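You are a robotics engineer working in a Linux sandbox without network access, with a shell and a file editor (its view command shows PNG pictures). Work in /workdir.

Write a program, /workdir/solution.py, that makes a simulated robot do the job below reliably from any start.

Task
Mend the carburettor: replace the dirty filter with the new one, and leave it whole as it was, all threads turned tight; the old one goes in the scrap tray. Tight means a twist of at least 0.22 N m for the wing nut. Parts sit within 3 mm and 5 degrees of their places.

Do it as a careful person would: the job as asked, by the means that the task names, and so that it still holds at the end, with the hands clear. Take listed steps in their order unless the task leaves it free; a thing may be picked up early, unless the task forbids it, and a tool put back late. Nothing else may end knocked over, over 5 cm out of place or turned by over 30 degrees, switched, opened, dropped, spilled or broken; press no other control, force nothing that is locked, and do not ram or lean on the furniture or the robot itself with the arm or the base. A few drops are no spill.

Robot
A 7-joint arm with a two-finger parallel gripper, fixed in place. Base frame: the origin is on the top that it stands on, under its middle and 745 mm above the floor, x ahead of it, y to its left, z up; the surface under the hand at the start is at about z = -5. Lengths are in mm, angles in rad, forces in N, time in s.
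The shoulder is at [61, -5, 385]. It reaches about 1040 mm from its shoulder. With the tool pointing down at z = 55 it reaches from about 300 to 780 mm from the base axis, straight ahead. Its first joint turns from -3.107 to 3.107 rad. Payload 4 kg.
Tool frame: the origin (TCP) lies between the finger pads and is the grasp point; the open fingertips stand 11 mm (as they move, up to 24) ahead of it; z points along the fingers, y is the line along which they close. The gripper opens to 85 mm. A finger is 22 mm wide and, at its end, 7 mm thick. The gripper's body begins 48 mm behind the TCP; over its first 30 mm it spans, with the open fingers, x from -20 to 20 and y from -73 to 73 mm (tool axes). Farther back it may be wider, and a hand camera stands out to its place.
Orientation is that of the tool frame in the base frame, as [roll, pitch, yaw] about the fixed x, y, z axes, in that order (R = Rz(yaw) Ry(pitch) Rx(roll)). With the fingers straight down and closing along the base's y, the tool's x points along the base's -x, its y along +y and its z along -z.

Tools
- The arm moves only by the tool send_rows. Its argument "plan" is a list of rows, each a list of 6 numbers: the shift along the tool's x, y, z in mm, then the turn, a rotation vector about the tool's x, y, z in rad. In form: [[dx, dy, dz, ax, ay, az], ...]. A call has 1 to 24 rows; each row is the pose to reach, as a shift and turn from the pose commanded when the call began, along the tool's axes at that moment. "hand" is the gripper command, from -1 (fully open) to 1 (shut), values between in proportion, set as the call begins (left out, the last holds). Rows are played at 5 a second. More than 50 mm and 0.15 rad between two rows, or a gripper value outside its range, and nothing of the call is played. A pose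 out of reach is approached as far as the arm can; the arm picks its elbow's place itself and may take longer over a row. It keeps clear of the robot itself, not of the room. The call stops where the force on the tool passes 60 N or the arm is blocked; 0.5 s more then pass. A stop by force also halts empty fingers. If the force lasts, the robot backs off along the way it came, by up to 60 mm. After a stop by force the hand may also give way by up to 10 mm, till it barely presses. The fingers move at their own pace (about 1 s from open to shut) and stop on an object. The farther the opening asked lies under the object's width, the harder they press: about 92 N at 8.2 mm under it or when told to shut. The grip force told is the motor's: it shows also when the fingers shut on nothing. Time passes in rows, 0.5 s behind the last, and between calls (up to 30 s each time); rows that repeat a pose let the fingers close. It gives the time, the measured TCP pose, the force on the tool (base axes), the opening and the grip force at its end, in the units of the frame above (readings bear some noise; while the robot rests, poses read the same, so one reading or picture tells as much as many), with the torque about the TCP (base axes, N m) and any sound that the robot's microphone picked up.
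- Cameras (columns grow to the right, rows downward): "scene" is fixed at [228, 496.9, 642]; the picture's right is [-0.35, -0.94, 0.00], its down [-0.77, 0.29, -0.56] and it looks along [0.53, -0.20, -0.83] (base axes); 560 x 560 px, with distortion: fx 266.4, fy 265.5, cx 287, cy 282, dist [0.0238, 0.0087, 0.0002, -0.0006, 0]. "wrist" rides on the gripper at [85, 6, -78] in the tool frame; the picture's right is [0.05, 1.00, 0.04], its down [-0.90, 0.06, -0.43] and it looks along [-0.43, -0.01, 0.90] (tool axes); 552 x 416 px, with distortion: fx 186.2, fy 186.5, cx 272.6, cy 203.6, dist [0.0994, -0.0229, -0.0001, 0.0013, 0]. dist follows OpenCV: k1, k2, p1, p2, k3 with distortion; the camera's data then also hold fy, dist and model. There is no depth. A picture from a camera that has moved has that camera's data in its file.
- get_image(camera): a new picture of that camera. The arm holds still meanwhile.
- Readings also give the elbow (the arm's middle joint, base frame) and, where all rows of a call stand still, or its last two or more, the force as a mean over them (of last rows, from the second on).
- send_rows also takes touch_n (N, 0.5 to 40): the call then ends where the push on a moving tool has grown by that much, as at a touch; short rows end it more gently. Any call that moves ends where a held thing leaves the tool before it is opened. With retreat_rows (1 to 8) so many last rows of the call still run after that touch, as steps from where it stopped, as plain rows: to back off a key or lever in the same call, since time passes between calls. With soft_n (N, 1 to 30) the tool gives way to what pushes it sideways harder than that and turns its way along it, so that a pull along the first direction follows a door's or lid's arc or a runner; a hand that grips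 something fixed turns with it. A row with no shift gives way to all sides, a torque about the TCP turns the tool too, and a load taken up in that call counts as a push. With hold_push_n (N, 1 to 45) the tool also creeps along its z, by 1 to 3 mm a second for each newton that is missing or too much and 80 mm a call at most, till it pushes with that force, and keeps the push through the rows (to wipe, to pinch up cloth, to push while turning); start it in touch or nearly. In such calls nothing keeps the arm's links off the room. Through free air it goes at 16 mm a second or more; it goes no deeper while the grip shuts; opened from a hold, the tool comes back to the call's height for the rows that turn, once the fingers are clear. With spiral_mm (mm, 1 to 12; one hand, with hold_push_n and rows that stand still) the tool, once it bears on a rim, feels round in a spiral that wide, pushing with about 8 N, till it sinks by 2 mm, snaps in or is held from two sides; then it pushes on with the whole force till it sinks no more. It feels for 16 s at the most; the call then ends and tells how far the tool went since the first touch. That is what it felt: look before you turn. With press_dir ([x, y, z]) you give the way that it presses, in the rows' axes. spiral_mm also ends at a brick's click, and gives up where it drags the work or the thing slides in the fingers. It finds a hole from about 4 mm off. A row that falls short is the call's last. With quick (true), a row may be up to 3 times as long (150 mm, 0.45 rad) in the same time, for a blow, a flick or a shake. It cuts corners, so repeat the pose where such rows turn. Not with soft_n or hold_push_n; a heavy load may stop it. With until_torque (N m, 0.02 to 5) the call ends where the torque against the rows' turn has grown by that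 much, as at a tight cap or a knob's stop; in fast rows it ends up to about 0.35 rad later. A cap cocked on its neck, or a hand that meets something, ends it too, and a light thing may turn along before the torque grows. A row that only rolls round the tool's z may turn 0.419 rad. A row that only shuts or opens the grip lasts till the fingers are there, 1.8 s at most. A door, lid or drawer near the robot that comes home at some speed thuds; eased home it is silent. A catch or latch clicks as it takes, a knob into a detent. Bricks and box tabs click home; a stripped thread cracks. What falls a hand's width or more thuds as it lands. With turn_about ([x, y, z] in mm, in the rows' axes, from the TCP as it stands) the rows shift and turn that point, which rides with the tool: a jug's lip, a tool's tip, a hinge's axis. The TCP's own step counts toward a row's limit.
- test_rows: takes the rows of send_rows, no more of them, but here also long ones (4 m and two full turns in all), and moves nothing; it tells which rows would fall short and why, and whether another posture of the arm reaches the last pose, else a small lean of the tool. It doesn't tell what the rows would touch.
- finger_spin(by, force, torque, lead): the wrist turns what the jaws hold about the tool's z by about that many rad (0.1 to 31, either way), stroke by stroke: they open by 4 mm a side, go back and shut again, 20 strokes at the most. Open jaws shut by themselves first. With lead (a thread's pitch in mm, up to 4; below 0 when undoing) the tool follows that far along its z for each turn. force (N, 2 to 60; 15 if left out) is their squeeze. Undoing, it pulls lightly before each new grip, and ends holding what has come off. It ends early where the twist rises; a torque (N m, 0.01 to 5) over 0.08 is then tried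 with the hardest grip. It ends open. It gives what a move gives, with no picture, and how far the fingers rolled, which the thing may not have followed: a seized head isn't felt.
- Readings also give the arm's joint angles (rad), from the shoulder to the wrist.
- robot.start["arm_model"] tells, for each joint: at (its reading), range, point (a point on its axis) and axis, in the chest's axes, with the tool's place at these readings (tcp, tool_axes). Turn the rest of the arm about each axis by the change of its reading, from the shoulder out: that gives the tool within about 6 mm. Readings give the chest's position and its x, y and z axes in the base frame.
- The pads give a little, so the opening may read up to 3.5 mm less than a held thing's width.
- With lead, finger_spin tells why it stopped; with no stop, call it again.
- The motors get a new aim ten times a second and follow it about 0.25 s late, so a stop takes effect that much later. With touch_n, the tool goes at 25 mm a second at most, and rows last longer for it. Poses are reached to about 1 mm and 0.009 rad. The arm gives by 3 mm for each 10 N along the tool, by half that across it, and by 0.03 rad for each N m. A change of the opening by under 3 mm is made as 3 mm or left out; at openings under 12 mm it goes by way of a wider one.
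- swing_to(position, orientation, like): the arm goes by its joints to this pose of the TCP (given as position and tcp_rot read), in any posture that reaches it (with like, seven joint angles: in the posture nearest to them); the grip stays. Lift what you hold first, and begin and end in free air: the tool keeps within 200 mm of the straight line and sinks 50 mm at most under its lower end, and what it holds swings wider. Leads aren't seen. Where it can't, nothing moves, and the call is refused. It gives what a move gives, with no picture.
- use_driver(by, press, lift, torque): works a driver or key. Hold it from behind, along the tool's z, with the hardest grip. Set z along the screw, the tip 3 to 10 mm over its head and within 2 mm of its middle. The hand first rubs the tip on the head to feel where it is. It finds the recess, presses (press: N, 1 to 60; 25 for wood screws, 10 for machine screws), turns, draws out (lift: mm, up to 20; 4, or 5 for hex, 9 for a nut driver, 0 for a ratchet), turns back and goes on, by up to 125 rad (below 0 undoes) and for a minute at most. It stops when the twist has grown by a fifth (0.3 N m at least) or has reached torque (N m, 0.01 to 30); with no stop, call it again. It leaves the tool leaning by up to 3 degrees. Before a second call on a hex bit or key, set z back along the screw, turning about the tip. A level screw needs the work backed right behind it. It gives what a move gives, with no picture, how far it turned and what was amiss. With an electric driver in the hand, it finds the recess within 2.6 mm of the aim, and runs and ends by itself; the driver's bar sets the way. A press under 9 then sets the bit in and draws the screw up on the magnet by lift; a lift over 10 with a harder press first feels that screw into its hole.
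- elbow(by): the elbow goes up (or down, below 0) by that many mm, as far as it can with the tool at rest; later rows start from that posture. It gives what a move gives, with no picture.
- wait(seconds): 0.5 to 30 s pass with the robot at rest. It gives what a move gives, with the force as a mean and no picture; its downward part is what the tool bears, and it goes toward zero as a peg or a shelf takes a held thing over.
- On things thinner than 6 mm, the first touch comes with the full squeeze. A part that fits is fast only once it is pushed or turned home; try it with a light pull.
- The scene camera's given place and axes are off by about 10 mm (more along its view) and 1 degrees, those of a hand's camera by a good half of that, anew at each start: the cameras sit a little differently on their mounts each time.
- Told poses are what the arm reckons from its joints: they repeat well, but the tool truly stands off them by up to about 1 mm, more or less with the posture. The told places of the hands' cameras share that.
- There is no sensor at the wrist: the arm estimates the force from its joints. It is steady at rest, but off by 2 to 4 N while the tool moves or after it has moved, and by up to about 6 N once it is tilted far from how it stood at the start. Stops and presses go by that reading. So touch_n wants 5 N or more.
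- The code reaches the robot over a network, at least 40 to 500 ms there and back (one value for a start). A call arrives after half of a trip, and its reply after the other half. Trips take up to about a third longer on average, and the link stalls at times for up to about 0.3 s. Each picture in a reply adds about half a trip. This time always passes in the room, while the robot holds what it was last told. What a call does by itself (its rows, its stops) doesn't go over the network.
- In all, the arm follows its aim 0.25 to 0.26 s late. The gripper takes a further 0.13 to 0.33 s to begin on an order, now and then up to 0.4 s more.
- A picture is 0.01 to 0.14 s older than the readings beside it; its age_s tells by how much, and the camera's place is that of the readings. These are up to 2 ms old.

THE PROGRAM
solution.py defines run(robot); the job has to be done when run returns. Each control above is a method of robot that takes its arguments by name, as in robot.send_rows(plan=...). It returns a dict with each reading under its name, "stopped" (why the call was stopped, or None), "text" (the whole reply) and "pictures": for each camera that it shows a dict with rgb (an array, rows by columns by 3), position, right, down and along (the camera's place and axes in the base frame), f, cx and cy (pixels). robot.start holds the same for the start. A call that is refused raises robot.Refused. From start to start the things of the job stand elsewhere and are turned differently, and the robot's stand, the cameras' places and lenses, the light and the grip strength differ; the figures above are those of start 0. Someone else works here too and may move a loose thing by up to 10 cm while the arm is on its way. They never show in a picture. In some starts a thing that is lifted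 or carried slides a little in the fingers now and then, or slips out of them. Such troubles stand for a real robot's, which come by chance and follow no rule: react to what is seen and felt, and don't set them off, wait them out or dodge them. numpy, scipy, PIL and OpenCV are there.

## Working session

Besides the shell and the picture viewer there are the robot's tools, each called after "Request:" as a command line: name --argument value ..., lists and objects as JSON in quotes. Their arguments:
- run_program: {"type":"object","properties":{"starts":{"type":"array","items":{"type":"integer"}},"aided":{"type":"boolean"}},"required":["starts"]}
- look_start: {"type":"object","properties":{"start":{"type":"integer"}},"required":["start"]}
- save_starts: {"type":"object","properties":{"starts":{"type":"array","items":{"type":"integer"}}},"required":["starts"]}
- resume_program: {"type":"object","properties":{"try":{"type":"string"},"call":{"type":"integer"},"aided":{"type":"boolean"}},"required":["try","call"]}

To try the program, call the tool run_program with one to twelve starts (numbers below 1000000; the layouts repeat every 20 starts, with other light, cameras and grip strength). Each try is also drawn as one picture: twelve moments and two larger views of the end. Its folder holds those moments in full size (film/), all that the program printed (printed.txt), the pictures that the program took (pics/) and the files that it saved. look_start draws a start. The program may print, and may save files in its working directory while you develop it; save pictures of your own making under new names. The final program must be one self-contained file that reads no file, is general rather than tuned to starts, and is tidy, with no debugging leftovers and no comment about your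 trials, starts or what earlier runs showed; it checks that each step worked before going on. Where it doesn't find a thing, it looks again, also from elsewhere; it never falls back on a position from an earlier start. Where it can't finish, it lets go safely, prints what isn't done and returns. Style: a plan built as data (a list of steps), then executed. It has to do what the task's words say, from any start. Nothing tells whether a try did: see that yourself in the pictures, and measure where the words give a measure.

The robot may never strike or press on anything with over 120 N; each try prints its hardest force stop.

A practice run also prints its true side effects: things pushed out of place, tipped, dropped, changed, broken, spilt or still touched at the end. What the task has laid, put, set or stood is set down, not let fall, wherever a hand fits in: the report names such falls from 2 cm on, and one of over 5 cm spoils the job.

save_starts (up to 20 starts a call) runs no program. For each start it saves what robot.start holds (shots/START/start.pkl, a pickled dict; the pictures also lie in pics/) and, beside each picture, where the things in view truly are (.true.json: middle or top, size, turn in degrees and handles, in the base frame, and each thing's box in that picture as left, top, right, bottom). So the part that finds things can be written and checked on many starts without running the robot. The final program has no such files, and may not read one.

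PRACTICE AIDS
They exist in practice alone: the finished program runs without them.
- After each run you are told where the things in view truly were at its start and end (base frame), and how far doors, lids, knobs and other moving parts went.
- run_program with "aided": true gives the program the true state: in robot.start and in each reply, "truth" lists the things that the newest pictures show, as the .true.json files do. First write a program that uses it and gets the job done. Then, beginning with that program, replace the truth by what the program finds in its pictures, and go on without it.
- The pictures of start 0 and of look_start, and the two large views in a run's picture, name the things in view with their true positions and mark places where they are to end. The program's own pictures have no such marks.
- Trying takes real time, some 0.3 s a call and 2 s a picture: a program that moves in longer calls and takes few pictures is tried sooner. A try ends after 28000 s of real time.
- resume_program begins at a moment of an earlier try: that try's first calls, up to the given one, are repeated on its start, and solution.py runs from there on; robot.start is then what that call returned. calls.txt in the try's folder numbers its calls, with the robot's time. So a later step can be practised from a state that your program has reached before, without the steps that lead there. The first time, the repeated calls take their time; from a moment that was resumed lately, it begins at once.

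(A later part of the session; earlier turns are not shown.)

```bash
cd /workdir && sed -n 900,1380p solution.py
```

```text
    exact pose from above, and track() its pose at the fingers, be they open or shut on it.
    """
    view_height = hover = None

    def usable_grips(self, exact):
        return [grip for grip in self.grips() if not (exact and grip.rough)]

    def haunts(self, scene):
        """The poses in which to look for it first."""
        return [self.pose]

    def stance(self):
        """Its pose at rest on a floor at the origin."""
        return Pose(UP * self.below * self.pose.scale, scale=self.pose.scale)


class Lid(Part):
    view_height, hover = 170.0, 16.0

    def __init__(self, pose):
        super().__init__("lid", pose, (LID_SPINE, 0), LID_RADIUS, 0.0, LID_SKIRT)

    def clearance(self, points):
        knob = Thing("knob", self.pose, KNOB_HALF, 0.0, KNOB_HEIGHT)
        covered = Thing("what it covers", self.pose, self.half, self.radius, 0.0, RING_HEIGHT)
        return np.minimum(covered.clearance(points), knob.clearance(points))

    def grips(self):
        for quarter, lean in product(range(4), LEANS + ODD_LEANS):
            lengthwise, odd = quarter % 2 == 0, lean in ODD_LEANS
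            width = 2 * KNOB_HALF[int(lengthwise)] * self.pose.scale
            yield Grip(pads_on(UP * 10.5, 8.0, quarter * PI / 2, lean, width),
                       40 * abs(lean) + 12 * (lengthwise + odd), width, width + 19, rough=odd)

    def spot(self, view, scene):
        for height in (LID_SKIRT, LID_HEIGHT / 2, LID_HEIGHT):
            score, pose = spot_lid(view, scene.bench.z + height, self.pose.scale)
            if score > 0.4:
                yield pose

    @staticmethod
    def first_fit(view, guess, axes, enough):
        for tip, axis in product(either_way(0.125, 6), axes):
            score, pose = match_stripes(view, guess.turned(axis * tip), 15,
                                        either_way(0.02, 3), (0.94, 0.97, 1.0, 1.03, 1.06))
            if score > 0.33:
                pose, marks = fit_lid(view, pose, freedom(10, 10, 0.1, 0.1))
                agreeing = np.abs(marks.misses(pose)) < 1
                ends = agreeing & (np.abs(marks.tangents[:, 1]) > 0.5)
                least = max(20, 0.88 * len(agreeing), enough * marks.sought)
                if agreeing.sum() > least and ends.sum() > 2:
                    return pose
        return None

    def measure(self, view, guess):
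        return self.first_fit(view, guess, guess.rot.T[:2], 0.75)

    def track(self, look, guess, held):
        """Where glare hides the stripes of a held lid, its knob has to be where it was."""
        view = look()
        pose = self.first_fit(view, guess, view.tool.rot.T[1:2], 0.55)
        if pose is None and held:
            knob = guess.out(grid(*(KNOB_HALF - 4), 2) + UP * KNOB_HEIGHT)
            return guess if np.mean(view.sample(knob, redness(view)) > 15) > 0.9 else None
        return pose


class Filter(Part):
    view_height, hover = 180.0, 14.0

    def __init__(self, name, pose, new):
        super().__init__(name, pose, (RING_SPINE, 0), RING_OUTER, 2.0, RING_HEIGHT,
                         RING_OUTER - RING_INNER)
        self.new = new

    def grips(self):
        width = self.wall * self.pose.scale
        for side, slant, way, lean in product((1, -1), either_way(0.5, 2), (1, -1), LEANS):
            outward = side * PI / 2 - side * slant
            wall = toward(outward) * RING_MIDDLE + [np.sign(slant) * RING_SPINE, 0, 0]
            yield Grip(pointing_down(wall * self.pose.scale, outward + way * PI / 2, lean),
                       40 * lean + 25 * abs(slant), width, width + 14, width - 7, bool(slant))

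    def has_colour(self, view, pose, bench):
        """Both filters are of a warm colour: the new one brighter than wood, the old one not."""
        colours = view.sample(pose.out(oval(RING_SPINE, RING_MIDDLE, 60)[0]))
        bright = np.median(colours[:, 0]) > bench.colour[0] * 1.07
        return np.mean(bench.compare(colours)[0] > 0.8) > 0.6 and bright == self.new

    def matches(self, view, bench, free):
        """Rings of its colour in a picture, each with the share of its outline that agrees."""
        for height in (RING_HEIGHT, (RING_HEIGHT + LID_HEIGHT) / 2, LID_HEIGHT):
            z = bench.z + height * self.pose.scale
            below = flat(at_height(view.camera.p, z), 0.0, self.pose.scale)
            if view.camera.p[2] - z > 120:
                found = match_outline(view, below, ring_shape, 100, 2.5,
                                      0.9 * (view.camera.p[2] - z), np.arange(30) * PI / 30)
                for rough in [p for _, p in found if self.has_colour(view, p, bench)][:1]:
                    share, pose = fit_ring(view, rough, free)
                    if share > 0.45 and self.has_colour(view, pose, bench):
                        yield share, pose

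    def spot(self, view, scene):
        return best_first(self.matches(view, scene.bench, freedom(10, 10, 0.1, 0.1)))

    @staticmethod
    def best_fit(view, guesses, enough, free, **options):
        fits = []
        for guess in guesses:
            fits.append(fit_ring(view, guess, free, **options))
            if fits[-1][0] > 0.8:
                break
        share, pose = best_of(fits)
        return pose if share > enough else None

    def measure(self, view, guess):
        guesses = (guess.turned(guess.rot @ [roll, pitch, 0])
                   for roll, pitch in product(either_way(0.2, 2), repeat=2))
        pose = self.best_fit(view, guesses, 0.7, freedom(10, 10, 0.1, 0.1))
        if pose and pose.tilt < 0.08:
            _, pose = fit_ring(view, flat(pose.p, pose.yaw, pose.scale), freedom(10, 10, 0, 0.1))
        return pose

    def track(self, look, guess, held):
        view = look()
        if not held:
            return self.best_fit(view, [guess], 0.6, freedom(10, 0, 0, 0.01), fewest=26)
        tool = view.tool
        guesses = (guess.turned(tool.rot[:, 1] * pitch, tool.out([0, 0, 15]))
                   .shifted(tool.rot @ [slide, 0, sag])
                   for pitch, slide, sag in product(either_way(0.15, 5), either_way(9, 2), (0, 8)))
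        return self.best_fit(view, guesses, 0.6, ALONG_PADS, frame=tool, fewest=30)


class Nut(Part):
    view_height, hover = 125.0, 12.0

    def __init__(self, name, pose, lid):
        super().__init__(name, pose, (0, 0), NUT_REACH, NUT_WING_RISE, NUT_HUB_HEIGHT)
        self.lid, self.stud, self.run_out, self.missed = lid, pose.p, 0.0, False

    @property
    def roll(self):
        return nut_roll(self.pose)

    def at_stud(self, pose):
        return length((pose.p - self.stud) * [1, 1, 0.1]) < 3.5 and nut_roll(pose) == UPRIGHT

    def on_thread(self, yaw):
        return flat(self.stud + UP * self.run_out, yaw, self.pose.scale)

    def stance(self):
        return nut_stance(self.roll, self.pose.scale)

    def haunts(self, scene):
        """Right under where it was last, and on its stud unless the fingers missed it there."""
        floor = Pose(at_height(self.pose.p, scene.floor(self.pose.p, self)))
        poses = [] if self.at_stud(self.pose) else [floor.carry(self.stance())]
        missed, self.missed = self.missed, False
        return poses if missed else poses + [self.on_thread(0.0)]

    def grips(self):
        """Across its hub if it stands, else from wing tip to wing tip; or roughly, anyhow."""
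        hub, span = 2 * self.pose.scale * np.array([NUT_HUB_RADIUS, NUT_REACH])
        rest = self.stance()
        if self.roll == UPRIGHT:
            for yaw in (0.0, PI):
                yield Grip(pointing_down(UP * NUT_GRIP_HEIGHT, yaw).seen_from(rest), 0.0, hub, 30.0)
        else:
            tips = at_height(rest.out(UP * NUT_TIP_RISE), 1.2)
            for lean in (-0.62, -0.5, -0.35, 0.55, 0.7, 0.85):
                tool = pads_on(tips, 2.0, np.copysign(PI / 2, lean), lean, span)
                yield Grip(tool.seen_from(rest), 0.0, span - 3, span + 12, span - 8)
        for yaw, lean in product(np.arange(12) * PI / 6, (0.0, 0.3, -0.3, 0.55, 0.75)):
            skew = abs(np.sin(yaw))
            yield Grip(pads_on(UP * 6.5, 5.0, yaw, lean, hub).seen_from(rest),
                       3 + 20 * abs(lean) + 15 * skew, (hub + span) / 2,
                       30.0 + 12 * max(skew, np.sin(self.roll)), 8.0, True)

    def spot(self, view, scene):
        view, scale, found = without_red(view, self.lid.pose), self.pose.scale, []
        for height, roll in product((0, LID_HEIGHT), NUT_OUTLINES):
            floor = at_height(view.camera.p, scene.bench.z + height * scale)
            reach = min(0.8 * length(view.camera.p - floor), 300)
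            for score, pose in match_nuts(view, floor, scale, roll, 1.0, reach):
                step = scene.floor(at_height(pose.p, floor[2] + 15), self) - floor[2]
                on_stand = scene.bench.clearance(pose.p + HERE + UP * 110)[0] < 0
                if score > (0.3 if height else 0.38) and -3 < step < 12 and not on_stand:
                    found.append((score - length((pose.p - self.pose.p)[:2]) / 3000,
                                  pose.shifted(UP * step)))
        return best_first(found)[:4]

    def measure(self, view, guess):
        """On the bright lid it shows only faintly."""
        view = without_red(view, self.lid.pose)
        floor = guess.p - nut_stance(nut_roll(guess), guess.scale).p
        (outline, standing), *others = (match_nuts(view, floor, guess.scale, roll, 0.5, 14)[0]
                                        for roll in NUT_OUTLINES)
        bore, standing = find_bore(view, standing, 3)
        if self.at_stud(standing):
            return standing if outline > 0.32 and bore > 0.12 else None
        score, fallen = best_of(others)
        on_lid = abs(self.lid.clearance(standing.out(-UP * NUT_HUB_HEIGHT))) < 2
        if score > max(outline + 0.08, 0.3 if on_lid else 0.5):
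            return fallen
        return standing if outline > (0.3 if on_lid else max(0.4, 0.75 - bore)) else None

    def track(self, look, guess, held):
        """The fingers hide too much of it; their opening tells whether it is there."""
        return guess


# ---------------------------------------------------------------------------------- the scene

HERE = np.zeros((1, 3))


@dataclass
class Places:
    """Places for a part: one pose, the shifts that lead to each place, and the merit of each."""
    pose: Pose
    shifts: np.ndarray = field(default_factory=HERE.copy)
    merits: np.ndarray = 0.0


class Scene:
    """What stands where, and where the hand and the parts fit."""

    def __init__(self, bench, plate, things):
        self.bench, self.plate, self.things = bench, plate, [plate, *things]
        self.mishaps = []

    def clearance(self, points, ignore=None, daring=0.0):
        """The least distance of each set of points from everything.

        Things of unknown height count as lower by daring, and known ones as a little smaller.
        """
        gaps = [t.clearance(points) + daring / 18 for t in self.things if t is not ignore]
        return np.min(gaps + [self.bench.clearance(points + UP * daring)], axis=(0, -1))

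    def floor(self, point, part):
        """The level of what lies under a point, the part aside."""
        line = point - np.arange(0, point[2] - self.bench.z, 0.25)[:, None] * UP
        gaps = np.min([thing.clearance(line) for thing in self.things if thing is not part], axis=0)
        return line[gaps < 0, 2].max(initial=self.bench.z)

    def ease(self, part, grip, pose, shifts=HERE, daring=0.0):
        """The room around the hand at a part, as far as it matters; -inf where there is none.

        It counts for less where the hand has had a mishap.
        """
        tool = pose.carry(grip.tool)
        reached, room = within_reach(tool, shifts), np.zeros(len(shifts))
        forearm = np.array([[0, -back, 0.8 * back - 60] for back in (80, 160)])
        points = np.r_[tool.out(hand_points(grip.open_to)),
                       wrist_place(tool) + forearm @ self.bench.frame.rot.T]
        beyond_fingers = length(points - tool.p) > 60
        if reached.any() and points[beyond_fingers, 2].min() > self.bench.z + 14:
            room[reached] = self.clearance(points + shifts[reached, None], part, daring)
        mishaps = sum(length((tool.p + shifts - other.p)[:, :2]) < 20 for other in self.mishaps
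                      if length(turn_vector(tool.rot @ other.rot.T)) < 0.35)
        return np.where(room > 1, 10 * np.sqrt(np.clip(room, 0, 25)) - 15 * mishaps, -np.inf)

    def best_place(self, part, grip, options):
        """The best of the places for a part that is gripped like this, as (merit, pose)."""
        best = (-np.inf, None)
        for places in options:
            merits = places.merits + self.ease(part, grip, places.pose, places.shifts)
            if merits.max() > best[0]:
                best = (merits.max(), places.pose.shifted(places.shifts[merits.argmax()]))
        return best

    def handling(self, part, grips, options, daring=0.0):
        """The best of the grips and the best of the places to bring a part to, or None twice."""
        best = (-np.inf, None, None)
        for grip in grips:
            at_start = self.ease(part, grip, part.pose, daring=daring)[0] - grip.cost
            if np.isfinite(at_start):
                merit, goal = self.best_place(part, grip, options)
                if at_start + merit > best[0]:
                    best = (at_start + merit, grip, goal)
        return best[1:]

    def free_places(self, part, stance, next_grips=()):
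        """Places on the bare bench for a part to wait, if need be for one of these grips."""
        bench, foot, options = self.bench, part.foot(), []
        shifts = grid(360, 240, 12).reshape(-1, 3) @ bench.frame.rot.T
        way, reach = (length((bench.frame.p + shifts - p)[:, :2]) for p in (part.pose.p, SHOULDER))
        costs = 0.05 * way + 0.1 * np.maximum(reach - 620, 0)
        for yaw in bench.frame.yaw + np.arange(16) * PI / 8:
            pose = flat(bench.frame.p, yaw).carry(stance)
            feet = pose.out(np.r_[foot, foot[::2] * 0.6, foot[::5] * 0.2]) + shifts[:, None]
            margins = np.min([thing.outside(feet) for thing in self.things if thing is not part]
                             + [bench.read(bench.room, feet)], axis=(0, -1))
            merits = (10 * np.sqrt(np.clip(margins, 0, 60)) - costs
                      + 0.2 * np.minimum(bench.read(bench.edge, pose.p + shifts), 130))
            merits[margins < 3] = -np.inf
            if next_grips:
                merits += np.max([self.ease(part, g, pose, shifts) - g.cost for g in next_grips], 0)
            chosen = np.argsort(-merits)[:min(np.isfinite(merits).sum(), 400)]
            if len(chosen):
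                options.append(Places(pose, shifts[chosen], merits[chosen]))
        return options

    def way_out(self, part, points):
        """The least level shift that brings these points out from under the carburettor."""
        under = points[points[:, 2] < self.plate.span()[0]]
        for distance in range(0, 80, 4):
            shifts = np.array([toward(angle) * distance for angle in np.arange(16) * PI / 8])
            out = (self.plate.outside(under + shifts[:, None]) > 6).all(axis=1)
            if out.any():
                return shifts[out][self.clearance(points + shifts[out, None], part).argmax()]
        raise Trouble(f"the {part.name} is caught under the carburettor")

    def vantage(self, point, height, aside, eye):
        """A pose of the open hand with its camera, as nearly as can be, so far off the point."""
        outward, best_pitch = azimuth(point), 0.25 if height > 150 else 0.0

        def offset(lift, pull):
            return aside + UP * (height + lift) - toward(outward) * pull

        def cost(choice):
            lift, pull, swing, lean = choice
            pitch = lean + np.arctan2(offset(lift, pull) @ toward(outward + swing), height + lift)
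            near_rim = max(best_pitch - 0.1 - pitch, 0)
            return np.abs([lift, pull, swing, pitch - best_pitch, near_rim]) @ [1, 3, 20, 150, 1000]

        choices = product((0, 25, 50, 90, 140, 220), (-30, 0, 30, 60, 100, 150, 220, 300),
                          either_way(0.7, 3), (0.0, 0.12, 0.25, 0.4, 0.55))
        for lift, pull, swing, lean in sorted(choices, key=cost):
            camera = pointing_down(point + offset(lift, pull), outward + swing, lean)
            tool = replace(camera, p=camera.out(-eye))
            if within_reach(tool) and self.clearance(tool.out(hand_points(WIDE_OPEN))) > 18:
                return tool
        raise Trouble("there is no place to look from")


# ---------------------------------------------------------------------------------- the job

FOOT_HALF, FOOT_HEIGHT, BODY_HALF = (66.0, 47.0), 10.0, (50.0, 40.0)
PLATE_DEPTH, PLATE_LIP, PLATE_THICKNESS = 47.5, 6.0, 8.0
STUD_RISE, STUD_RADIUS = 9.0, 3.0
THREAD_PITCH, THREAD_LENGTH = 1.0, 7.0
NUT_SWING_OPENING, NEARLY_UPRIGHT = 44.0, 0.42
TIGHT_TWIST = 1.0
HIGH_VIEW, CRUISE_CEILING = 400.0, 340.0


def apart(one, other):
    """How far two poses of a part are apart: level distance, height and angle."""
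    return (length((one.p - other.p)[:2]), abs(one.p[2] - other.p[2]),
            max(abs(wrap(one.yaw - other.yaw, PI)), length(one.rot[:, 2] - other.rot[:, 2])))


def agree(one, other, distance, height, angle):
    return all(np.less(apart(one, other), (distance, height, angle)))


class Job:
    def __init__(self, robot):
        self.arm = Arm(robot)
        self.scene = self.seat = self.lid = self.tray = self.dirty = self.new = None
        self.nuts = []
        self.load = self.grip = self.held = None
        self.troubles = 0

    # ------------------------------------------------------------------------------ moving

    def rise_for(self, goal, margin=16.0):
        """Go up as far as the way to a pose asks for; gives the height to arrive at."""
        arm = self.arm
        points = hand_points(arm.opening)
        if self.load:
            points = np.r_[points, self.held.out(self.load.foot())]
        rooms = {}
        for z in np.arange(goal.p[2], max(goal.p[2], CRUISE_CEILING) + 1, 10):
            way = arm.path(arm.aim.raised_to(max(z, arm.aim.p[2])), goal.raised_to(z), 12.0)
            rooms[z] = self.scene.clearance(np.vstack([p.out(points) for p in way]), self.load)
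            if rooms[z] > margin:
                break
        z = max(rooms, key=lambda level: rooms[level] - 0.05 * level)
        if z > arm.aim.p[2] + 1:
            arm.move(arm.aim.raised_to(z), 20.0)
        return z

    def travel(self, goal, descend=True, margin=16.0):
        """Go up as far as needed, across, and gently down to a pose."""
        if not self.load:
            self.arm.unwind()
        z = self.rise_for(goal, margin)
        self.arm.move(goal.raised_to(z), 20.0 if self.load else 35.0, exact=True)
        if descend and z > goal.p[2]:
            self.arm.move(goal, 5.0, touch_n=12.0)

    def look_at(self, point, height, aside=0.0):
        self.travel(self.scene.vantage(point, height, aside, self.arm.eye))
        if self.arm.asked < WIDE_OPEN:
            self.arm.set_opening(WIDE_OPEN)
        return self.arm.look()

    def tour(self):
        """Places along the bench to look down on."""
        return [self.scene.bench.frame.out([x, y, 0])
                for x, y in ((-250, 0), (0, 60), (250, 0), (250, -220), (0, -220), (-250, -220))]

    # ------------------------------------------------------------------------------ handling

    def close_up(self, part):
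        """A picture from above a part, or from beside the carburettor if it lies under that.

        After each trouble it is taken from a little elsewhere.
        """
        aside = 2.7 * self.scene.way_out(part, part.pose.p + oval(0, 10, 8)[0])
        aside += toward(2.4 * self.troubles) * min(12 * self.troubles, 30)
        return self.look_at(part.pose.p, part.view_height, aside)

    def sightings(self, part):
        """Pictures from above likely places of a part, each with a guess of its pose."""
        last, tried = part.pose, []
        views = (self.look_at(point, height) for point, height in
                 [(at_height(last.p, self.scene.bench.z), HIGH_VIEW - 100)]
                 + [(point, HIGH_VIEW - 50) for point in self.tour()])
        spotted = (list(part.spot(view, self.scene)) for view in views)
        for guesses in chain([part.haunts(self.scene)], spotted):
            for guess in guesses:
                if not any(agree(guess, other, 6.0, 6.0, 0.15) for other in tried):
                    tried.append(guess)
                    part.pose = guess
                    with suppress(Trouble):
                        yield self.close_up(part), guess
                    part.pose = last

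    def locate(self, part):
        """Find a part where it was last, or else around there, or else anywhere on the bench."""
        yaw = part.pose.yaw
        twins = [t.pose for t in self.scene.things if isinstance(t, type(part)) and t is not part]
        for view, guess in self.sightings(part):
            pose = part.measure(view, guess)
            if pose and not any(agree(pose, twin, 8.0, 15.0, PI) for twin in twins):
                reverse = abs(wrap(pose.yaw - yaw)) > PI / 2 and pose.tilt < PI / 4
                part.pose = pose.turned(pose.rot[:, 2] * PI * reverse)
                return
        raise Trouble(f"the {part.name} is nowhere to be seen")

    def choose(self, part, options, exact):
        """The grip and the place for a part that was just located.

        If no grip will do both here and there, the part is first shifted to a handier place.
        """
        grip, goal = self.scene.handling(part, part.usable_grips(exact), options)
        if grip is None:
            self.make_handy(part, [grip for grip in part.usable_grips(exact)
                                   if self.scene.best_place(part, grip, options)[1]])
            grip, goal = self.scene.handling(part, part.usable_grips(exact), options)
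        if grip is None:
            raise Trouble(f"the hand has no room or reach for the {part.name}")
        return grip, goal

    def make_handy(self, part, wanted):
        """Shift a part to where one of the wanted grips will do, if need be feeling for room."""
        places = self.scene.free_places(part, part.stance(), wanted) if wanted else []
        for daring in (0.0, 30.0, 60.0, 90.0):
            grip, goal = self.scene.handling(part, part.grips(), places, daring)
            if grip:
                self.transfer(part, grip, goal)
                return

    def pick_up(self, part, grip):
        """Grip a part that was just located, and lift it."""
        arm, scene = self.arm, self.scene
        if part.pose.rot[2, 2] > np.cos(0.03):
            part.pose = flat(part.pose.p, part.pose.yaw, part.pose.scale)
        tool = part.pose.carry(grip.tool)
        hand = tool.out(hand_points(grip.open_to))
        aside = scene.way_out(part, hand)
        upward = UP - tool.rot[:, 1] * tool.rot[2, 1]
        arm.set_opening(grip.open_to)
        self.travel(tool.shifted(aside + upward * (20 if aside.any() else 45)))
        self.expect_in_place(part)
        if arm.glide(tool, 2.5, touch_n=8.0) and length(arm.tool.p - tool.p) > 2.5:
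            arm.glide(tool.shifted(aside + upward * 20), 5.0)
```

```bash
cd /workdir && sed -n 1380,1900p solution.py
```

```text
            arm.glide(tool.shifted(aside + upward * 20), 5.0)
            raise Trouble(f"the fingers meet something at the {part.name}")
        self.expect_in_place(part)
        arm.set_opening(grip.shut_to)
        if not arm.gripping or abs(arm.opening - grip.width) > (13 if grip.rough else 5):
            arm.set_opening(grip.open_to)
            arm.glide(tool.shifted(aside + upward * 20), 5.0)
            raise Trouble(f"the fingers miss the {part.name}")
        centred = part.pose.seen_from(tool)
        self.load, self.grip = part, grip
        self.held = centred.shifted((part.pose.seen_from(arm.tool).p - centred.p) * [1, 0, 1])
        aside = scene.way_out(part, np.r_[hand, part.pose.out(part.foot())])
        if aside.any():
            arm.move(tool.shifted(UP * 4))
            arm.move(tool.shifted(UP * 4 + aside), 4.0, touch_n=15.0)
        if arm.feel(tool.p[2] + part.hover + 6, 30.0):
            raise Trouble(f"the {part.name} doesn't come up")
        self.sense_load()

    def expect_in_place(self, part):
        seen = part.track(self.arm.look, part.pose, False)
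        if seen is None or not agree(seen, part.pose, 3.5, 5.0, 0.07):
            raise Trouble(f"the {part.name} is no longer where it was")

    def sense_load(self):
        """See how the load sits in the fingers now."""
        arm, part = self.arm, self.load
        seen = part.track(arm.look, arm.tool.carry(self.held), True) if arm.gripping else None
        if seen is None:
            raise Trouble(f"the {part.name} isn't seen in the fingers")
        before, part.pose, self.held = self.held, seen, seen.seen_from(arm.tool)
        if not agree(before, self.held, 12.0, 10.0, 0.15):
            raise Trouble(f"the {part.name} has slid far in the fingers")

    def bring_over(self, goal):
        """Hold the load just above its goal."""
        above = goal.shifted(UP * self.load.hover)
        self.rise_for(tool_for(above, self.held))
        self.sense_load()
        self.travel(tool_for(above, self.held), descend=False)
        self.sense_load()
        self.arm.move(tool_for(above, self.held).raised_to(self.arm.aim.p[2]), 10.0)
        for _ in range(4):
            self.arm.move(tool_for(above, self.held), 5.0, exact=True, touch_n=10.0)
            self.sense_load()
            if agree(self.load.pose, above, 1.0, 3.0, 0.02):
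                break

    def lower(self, goal, snug):
        """Lower the load till it bears, which must be at its goal's height.

        On the rim of a snug seat, it feels around for the way in.
        """
        arm, z = self.arm, tool_for(goal, self.held).p[2]
        slack = 2.5 if snug else 11.0
        arm.feel(z - 8)
        if arm.tool.p[2] > z + 2.5:
            arm.feel(z - 8, 10.0)
        if snug and arm.tool.p[2] > z + slack:
            arm.play([arm.aim] * 2, hold_push_n=12.0, spiral_mm=4.0)
        if arm.tool.p[2] > z + slack + 1:
            raise Trouble(f"the {self.load.name} bears on something too soon")

    def release(self):
        arm, part = self.arm, self.load
        part.pose = arm.tool.carry(self.held)
        arm.set_opening(self.grip.open_to)
        self.load = None
        arm.move(arm.aim.shifted(UP * 45), 10.0)

    def put_down(self, goal, snug=False):
        self.bring_over(goal)
        self.lower(goal, snug)
        self.release()

    def transfer(self, part, grip, goal, snug=False):
        self.pick_up(part, grip)
        self.put_down(goal, snug)
        self.locate(part)

    def parking_place(self, grip):
        """Where on the bare bench to set down the load, held with this grip."""
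        part = self.load
        part.pose = self.arm.tool.carry(self.held)
        _, goal = self.scene.best_place(part, grip, self.scene.free_places(part, part.stance()))
        if goal is None:
            raise Trouble(f"there is no room for the {part.name}")
        return goal

    def park_load(self):
        """Set the load down level, however it sits in the fingers."""
        self.put_down(self.parking_place(replace(self.grip, tool=ORIGIN.seen_from(self.held))))

    def park_by_touch(self):
        """Set down a load that can't be seen, and let the bench level it."""
        tool = self.parking_place(self.grip).carry(self.grip.tool)
        self.travel(tool.shifted(UP * 70), margin=70.0)
        for force in (6.0, 18.0):
            self.arm.feel(tool.p[2] - 6, force)
        self.release()

    def park_on_the_spot(self):
        self.arm.feel(self.scene.bench.z + 15, 10.0)
        self.release()

    def let_go(self):
        """Free the hand without letting anything fall, and raise it."""
        arm = self.arm
        if self.scene and (arm.gripping or not self.load):
            self.scene.mishaps.append(arm.tool)
        for way in (self.park_load, self.park_by_touch, self.park_on_the_spot):
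            if self.load and arm.gripping:
                with suppress(Trouble):
                    way()
        if self.load:
            self.load.pose, self.load = arm.tool.carry(self.held), None
        if arm.squeeze > 6:
            arm.set_opening(min(arm.opening + 14, WIDE_OPEN))
        arm.glide(arm.aim.raised_to(max(arm.aim.p[2], 200.0)), 5.0, touch_n=20.0)

    # ------------------------------------------------------------------------------ threads

    def grip_level(self, nut):
        return self.seat.p[2] + nut.run_out + NUT_GRIP_HEIGHT

    def grip_on_stud(self, nut, way):
        """Put the open fingers around a nut on its stud; gives the length of the first stroke."""
        arm = self.arm
        end = azimuth(nut.stud) + way * PI / 2
        stroke = 0.6 + (way * (end - nut.pose.yaw) - 0.6) % PI
        tool = pointing_down(at_height(nut.stud, self.grip_level(nut)), end - way * stroke)
        arm.set_opening(NUT_SWING_OPENING)
        self.travel(tool.shifted(UP * 35))
        arm.move(tool, 4.0, exact=True, touch_n=10.0)
        return stroke

    def stroke(self, nut, angle, **options):
        """Shut the fingers on the nut's hub and turn it; tells whether its twist ended the turn."""
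        run_out = np.clip(nut.run_out + THREAD_PITCH * angle / (2 * PI), 0, THREAD_LENGTH)
        stopped = self.arm.roll(angle, run_out - nut.run_out, 0.0, **options)
        nut.run_out = run_out
        if not self.arm.gripping or abs(self.arm.opening - 2 * NUT_HUB_RADIUS) > 5:
            nut.missed = True
            raise Trouble(f"the fingers miss the {nut.name}")
        if stopped and "torque" not in stopped:
            raise Trouble(stopped)
        return bool(stopped)

    def swing_back(self, nut, angle):
        self.arm.set_opening(NUT_SWING_OPENING)
        stopped = self.arm.roll(angle, self.grip_level(nut) - self.arm.aim.p[2])
        if stopped:
            raise Trouble(stopped)

    def leave_on_stud(self, nut):
        self.load, nut.pose = None, nut.on_thread(self.arm.tool.yaw)
        self.arm.set_opening(NUT_SWING_OPENING)
        self.arm.move(self.arm.aim.shifted(UP * 35), 10.0)

    def thread_holds(self):
        """Try the gripped nut with a light pull."""
        arm, before = self.arm, self.arm.aim
        level = arm.tool.p[2]
        arm.feel(before.p[2] + 8, 10.0)
        holds = arm.gripping and arm.tool.p[2] < level + 2.5
        if holds:
            arm.glide(before)
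        return holds

    def unscrew(self, nut):
        arm = self.arm
        angle = self.grip_on_stud(nut, 1)
        for _ in range(24):
            self.stroke(nut, angle)
            held = nut.on_thread(arm.tool.yaw).seen_from(arm.tool)
            if nut.run_out > 2 * THREAD_PITCH and not self.thread_holds():
                self.load, self.grip, self.held = nut, next(nut.grips()), held
                return
            angle = PI
            self.swing_back(nut, -angle)
        raise Trouble(f"the {nut.name} doesn't come off")

    def stand_up(self, nut):
        """Tip a fallen nut from one way of resting to the next, till it rocks onto its foot."""
        for roll, tipped in ((UPSIDE_DOWN, PROPPED), (PROPPED, LYING), (LYING, NEARLY_UPRIGHT)):
            if nut.roll == roll:
                places = self.scene.free_places(nut, nut_stance(tipped, nut.pose.scale))
                self.transfer(nut, *self.choose(nut, places, True))
        if nut.roll != UPRIGHT:
            raise Trouble(f"the {nut.name} doesn't stand upright")

    def start_thread(self, nut):
        """Set a nut on its stud and turn it on till the thread holds."""
        arm = self.arm
        nut.run_out = THREAD_LENGTH
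        on_tip = nut.on_thread(azimuth(nut.stud) + PI / 2)
        self.pick_up(nut, self.choose(nut, [Places(on_tip)], True)[0])
        if self.held.rot[0, 0] < 0:
            self.held = self.held.turned(UP * PI)
        for goal in (on_tip, on_tip.shifted(toward(2.4 * self.troubles))):
            self.bring_over(goal)
            self.lower(goal, False)
            arm.glide(arm.aim.shifted(-UP * 1.2))
            stopped = arm.roll(-PI - 0.6, -0.6 * THREAD_PITCH, pace=0.14, about=nut.stud)
            if not stopped and self.thread_holds():
                nut.run_out += min(arm.tool.p[2] - self.grip_level(nut), 0)
                self.leave_on_stud(nut)
                return
        raise Trouble(f"the {nut.name} doesn't take the thread")

    def run_down(self, nut):
        """Turn a threaded nut down to the lid and tighten it."""
        arm = self.arm
        angle = self.grip_on_stud(nut, -1)
        end = arm.aim.yaw - angle
        for _ in range(24):
            if self.stroke(nut, -angle, pace=0.14, until_torque=0.5) and self.tighten():
                self.leave_on_stud(nut)
                return
            remaining = wrap(arm.aim.yaw - end - PI / 2) + PI / 2
            angle = remaining + PI * (remaining < 0.6)
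            self.swing_back(nut, angle - remaining)
        raise Trouble(f"the {nut.name} doesn't come tight")

    def tighten(self):
        """Turn on by small steps; tells whether the nut then resists firmly."""
        for _ in range(20):
            self.arm.roll(-0.04)
            if self.arm.twist > TIGHT_TWIST:
                return True
        return False

    # ------------------------------------------------------------------------------ the steps

    def find_carburettor(self):
        arm = self.arm
        heading = float(azimuth(arm.tool.p))
        arm.move(arm.aim.raised_to(max(arm.aim.p[2], FREE_HEIGHT)))
        for swing in (0.0, -0.6, 0.6, -1.2, 1.2):
            place = at_height(SHOULDER, FREE_HEIGHT) + toward(heading + swing) * 540
            arm.move(pointing_down(place, heading + swing, 0.2))
            arm.unwind()
            score, self.seat = spot_lid(arm.look(), LID_HEIGHT)
            if score > 0.5:
                return
        raise Trouble("the carburettor is nowhere to be seen")

    def sight_lid(self, stations):
        """Marks of the lid from camera places (x, y, z in its axes, and a turn of the hand)."""
        marks = []
        for *place, swing in stations:
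            camera = pointing_down(self.seat.out(place), azimuth(self.seat.p) + swing)
            self.arm.move(replace(camera, p=camera.out(-self.arm.eye)))
            view = self.arm.look()
            score, pose = match_stripes(view, self.seat, 40, np.arange(-2, 3) * 0.02,
                                        np.arange(0.82, 1.19, 0.03))
            if score > 0.45:
                marks.append(fit_lid(view, pose, freedom(10, 10, 0.02, 0.1))[1])
        if len(marks) < len(stations) - 1:
            raise Trouble("the lid's stripes aren't seen clearly")
        return marks

    def calibrate(self, marks, height_free):
        """Fit the lid's pose and the camera's mount to the marks from several pictures."""
        self.seat, self.arm.mount = adjust(self.seat, marks, freedom(20, height_free, 0, 0.1, 0.04),
                                           np.array([6, 6, 8, 0.012, 0.012, 0.012]))

    def measure_carburettor(self):
        """Find the lid's exact seat, and with it how the camera truly sits on the hand."""
        arm = self.arm
        if self.seat.rot[:, 1] @ toward(azimuth(self.seat.p)) < 0:
            self.seat = self.seat.turned(UP * PI)
        marks = self.sight_lid([(50, 10, 220, -1.4), (-50, 10, 220, 1.4), (0, 50, 190, 0.0)])
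        self.calibrate(marks, 10.0)

        over_knob = KNOB_HEIGHT * self.seat.scale + tip_reach(14.0)
        arm.set_opening(14.0)
        arm.move(pointing_down(self.seat.p + UP * (over_knob + 30), self.seat.yaw + PI / 2), 20.0)
        touches = []
        while len(touches) < 2 or abs(touches[-1] - touches[-2]) > 1.5:
            if len(touches) > 4 or not arm.feel(self.seat.p[2] + over_knob - 25):
                raise Trouble("the lid's knob isn't felt")
            touches.append(arm.tool.p[2])
            arm.glide(arm.aim.shifted(UP * 6))
        self.seat = self.seat.raised_to(np.mean(touches[-2:]) - over_knob)
        self.calibrate(marks, 0.0)
        arm.move(arm.aim.shifted(UP * 20))
        arm.set_opening(WIDE_OPEN)

        marks += self.sight_lid([(70, 45, 140, -0.5), (45, -20, 145, -2.0), (0, -10, 150, 0.0),
                                 (-70, 45, 140, 0.5), (-45, -20, 145, 2.0)])
        self.calibrate(marks, 0.0)
        misses = np.concatenate([m.misses(self.seat, arm.mount) for m in marks])
        if np.median(np.abs(misses)) > 0.8:
            raise Trouble("the pictures of the lid don't agree")

    def filter_seat(self):
        return replace(self.seat, p=self.seat.out([0, 0, RING_HEIGHT - PLATE_DEPTH]))

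    def survey_bench(self):
        """Find the tray, the new filter and the bare bench."""
        seat = self.seat
        self.lid, self.dirty = Lid(seat), Filter("dirty filter", self.filter_seat(), False)
        bench = Bench(flat(seat.out([0, 0, -LID_HEIGHT]), seat.yaw))
        base = replace(seat, p=bench.frame.p)
        plate = Thing("plate", replace(seat, p=seat.out(-UP * PLATE_DEPTH)), (LID_SPINE, 0),
                      LID_RADIUS, PLATE_LIP, PLATE_THICKNESS)
        fixed = [Thing("foot", base, FOOT_HALF, 0.0, FOOT_HEIGHT),
                 Thing("body", base, BODY_HALF, 0.0, LID_HEIGHT - PLATE_DEPTH)]
        fixed += [Thing("stud", replace(seat, p=seat.out([x, 0, 0])), (0, 0), STUD_RADIUS,
                        STUD_RISE, PLATE_DEPTH) for x in (-STUD_OFFSET, STUD_OFFSET)]
        self.scene = Scene(bench, plate, [*fixed, self.lid, self.dirty])
        views = [self.look_at(point, HIGH_VIEW) for point in self.tour()]
        bench.learn_colour(views)
        self.find_tray(views)
        self.find_new_filter(views)
        self.scene.things += [self.tray, self.new]
        bench.chart(views, self.scene.things)

    def find_tray(self, views):
        """Take the tray's outline from the picture that shows it most nearly from above."""
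        found = [(-length((pose.p - view.camera.p)[:2]), pose, half)
                 for view in views for pose, half in spot_trays(view, self.scene.bench)]
        if not found:
            raise Trouble("the scrap tray is nowhere to be seen")
        _, pose, half = best_of(found)
        self.tray = Thing("scrap tray", pose, half, 0.0, 0.0, TRAY_HEIGHT, TRAY_WALL, TRAY_FLOOR)

    def find_new_filter(self, views):
        self.new = Filter("new filter", self.seat, True)
        level = freedom(10, 2, 0, 0.1)
        found = best_first(match for view in views
                           for match in self.new.matches(view, self.scene.bench, level))
        if not found:
            raise Trouble("the new filter is nowhere to be seen")
        self.new.pose = found[0]

    def find_nuts(self):
        nuts = []
        for name, x in (("left wing nut", -STUD_OFFSET), ("right wing nut", STUD_OFFSET)):
            place = self.seat.out([x, 0, NUT_HUB_HEIGHT])
            guess = Nut(name, replace(self.seat, p=place), self.lid)
            pose = guess.measure(self.close_up(guess), guess.pose)
            if pose is None or not guess.at_stud(pose):
                raise Trouble(f"the {name} isn't seen")
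            nuts.append(Nut(name, pose, self.lid))
        self.nuts = nuts
        self.scene.things += nuts
        left, right = (nut.stud for nut in nuts)
        self.seat = flat(at_height((left + right) / 2, self.seat.p[2]),
                         np.arctan2(*(right - left)[1::-1]), self.seat.scale)

    def on_bench(self, part):
        return part.pose.p[2] < self.scene.bench.z + part.stance().p[2] + 3

    def lay_aside(self, part):
        """Bring a loose part that was just located to the bench, if it rests on something else."""
        if not self.on_bench(part):
            places = self.scene.free_places(part, part.stance())
            self.transfer(part, *self.choose(part, places, False))
        if not self.on_bench(part):
            raise Trouble(f"the {part.name} doesn't lie on the bench")

    def take_off_nut(self, index):
        nut = self.nuts[index]
        self.locate(nut)
        if nut.at_stud(nut.pose):
            self.unscrew(nut)
            self.park_load()
            self.locate(nut)
        self.lay_aside(nut)

    def take_off_lid(self):
        self.locate(self.lid)
        self.lay_aside(self.lid)

    def in_tray(self, part):
        feet = part.pose.out(part.foot())
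        return (self.tray.outside(feet).max() < 0
                and feet[:, 2].max() < self.scene.bench.z + TRAY_FLOOR + 10)

    def look_at_tray(self):
        """See where the tray stands now, from right above it."""
        def seen_over(point):
            return match_tray(self.look_at(point, 300.0), self.scene.bench, self.tray.half)

        for point in [self.tray.pose.p, *self.tour()]:
            pose = seen_over(point)
            if pose and length((pose.p - point)[:2]) > 30:
                pose = seen_over(pose.p)
            if pose:
                self.tray.pose = pose
                return
        raise Trouble("the scrap tray is nowhere to be seen")

    def tray_places(self, part):
        floor = self.scene.bench.z + TRAY_FLOOR + part.below * part.pose.scale
        middle = flat(at_height(self.tray.pose.p, floor), self.tray.pose.yaw, part.pose.scale)
        shifts = grid(16, 16, 4).reshape(-1, 3) @ middle.rot.T
        margins = -self.tray.outside(middle.out(part.foot()) + shifts[:, None]).max(axis=1)
        merits = 10 * np.sqrt(np.maximum(margins - TRAY_WALL, 0))
        return [Places(middle.turned(UP * angle), shifts, merits) for angle in (0, PI)]

    def scrap_dirty_filter(self):
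        self.look_at_tray()
        self.locate(self.dirty)
        if not self.in_tray(self.dirty):
            self.transfer(self.dirty, *self.choose(self.dirty, self.tray_places(self.dirty), False))
            self.look_at_tray()
        if not self.in_tray(self.dirty):
            raise Trouble("the dirty filter doesn't lie in the tray")

    def seat_part(self, part, seats):
        """Bring a part to its seat, unless it is there, and see that it sits right."""
        self.locate(part)
        if not agree(part.pose, seats[0], 2.0, 2.0, 0.025):
            self.transfer(part, *self.choose(part, [Places(s) for s in seats], True), snug=True)
        if not agree(part.pose, seats[0], 2.0, 2.0, 0.025):
            raise Trouble(f"the {part.name} doesn't sit in its place")
        part.pose = seats[0]

    def fit_new_filter(self):
        self.seat_part(self.new, [self.filter_seat(), self.filter_seat().turned(UP * PI)])

    def put_on_lid(self):
        self.seat_part(self.lid, [self.seat])

    def screw_on_nut(self, index):
        nut = self.nuts[index]
        self.locate(nut)
        if nut.roll != UPRIGHT:
            self.lay_aside(nut)
            self.stand_up(nut)
        if not nut.at_stud(nut.pose):
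            self.start_thread(nut)
            self.locate(nut)
        if not nut.at_stud(nut.pose):
            raise Trouble(f"the {nut.name} isn't on its stud")
        self.run_down(nut)
        if nut.run_out > THREAD_LENGTH / 2:
            self.unscrew(nut)
            raise Trouble(f"the {nut.name} jams before it is down on the lid")

    def stand_clear(self):
        self.look_at(self.seat.p, 280.0)


PLAN = [
    ("find the carburettor", Job.find_carburettor),
    ("measure the carburettor", Job.measure_carburettor),
    ("survey the bench", Job.survey_bench),
    ("find the wing nuts", Job.find_nuts),
    ("take off the left wing nut", Job.take_off_nut, 0),
    ("take off the right wing nut", Job.take_off_nut, 1),
    ("take off the lid", Job.take_off_lid),
    ("put the dirty filter in the scrap tray", Job.scrap_dirty_filter),
    ("fit the new filter", Job.fit_new_filter),
    ("put the lid back", Job.put_on_lid),
    ("screw the left wing nut tight", Job.screw_on_nut, 0),
    ("screw the right wing nut tight", Job.screw_on_nut, 1),
    ("see that the dirty filter is still in the tray", Job.scrap_dirty_filter),
    ("stand clear", Job.stand_clear),
]
ATTEMPTS = 12


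def attempt(job, name, step, *arguments):
    """Do a step, freeing the hand and beginning it anew after a trouble; tells if it is done.

    A refused call and a fit that breaks down on a picture count as troubles too.
    """
    troubles = (Trouble, job.arm.robot.Refused, ValueError, IndexError, cv2.error)
    for count in range(ATTEMPTS):
        job.troubles = count
        try:
            step(job, *arguments)
            return True
        except troubles as trouble:
            print(f"{name}: {trouble}")
            with suppress(*troubles):
                job.let_go()
    return False


def run(robot):
    job = Job(robot)
    for index, entry in enumerate(PLAN):
        if not attempt(job, *entry):
            print("Not done: " + "; ".join(name for name, *_ in PLAN[index:]) + ".")
            return
    print("The filter is replaced and both wing nuts are tight.")
```

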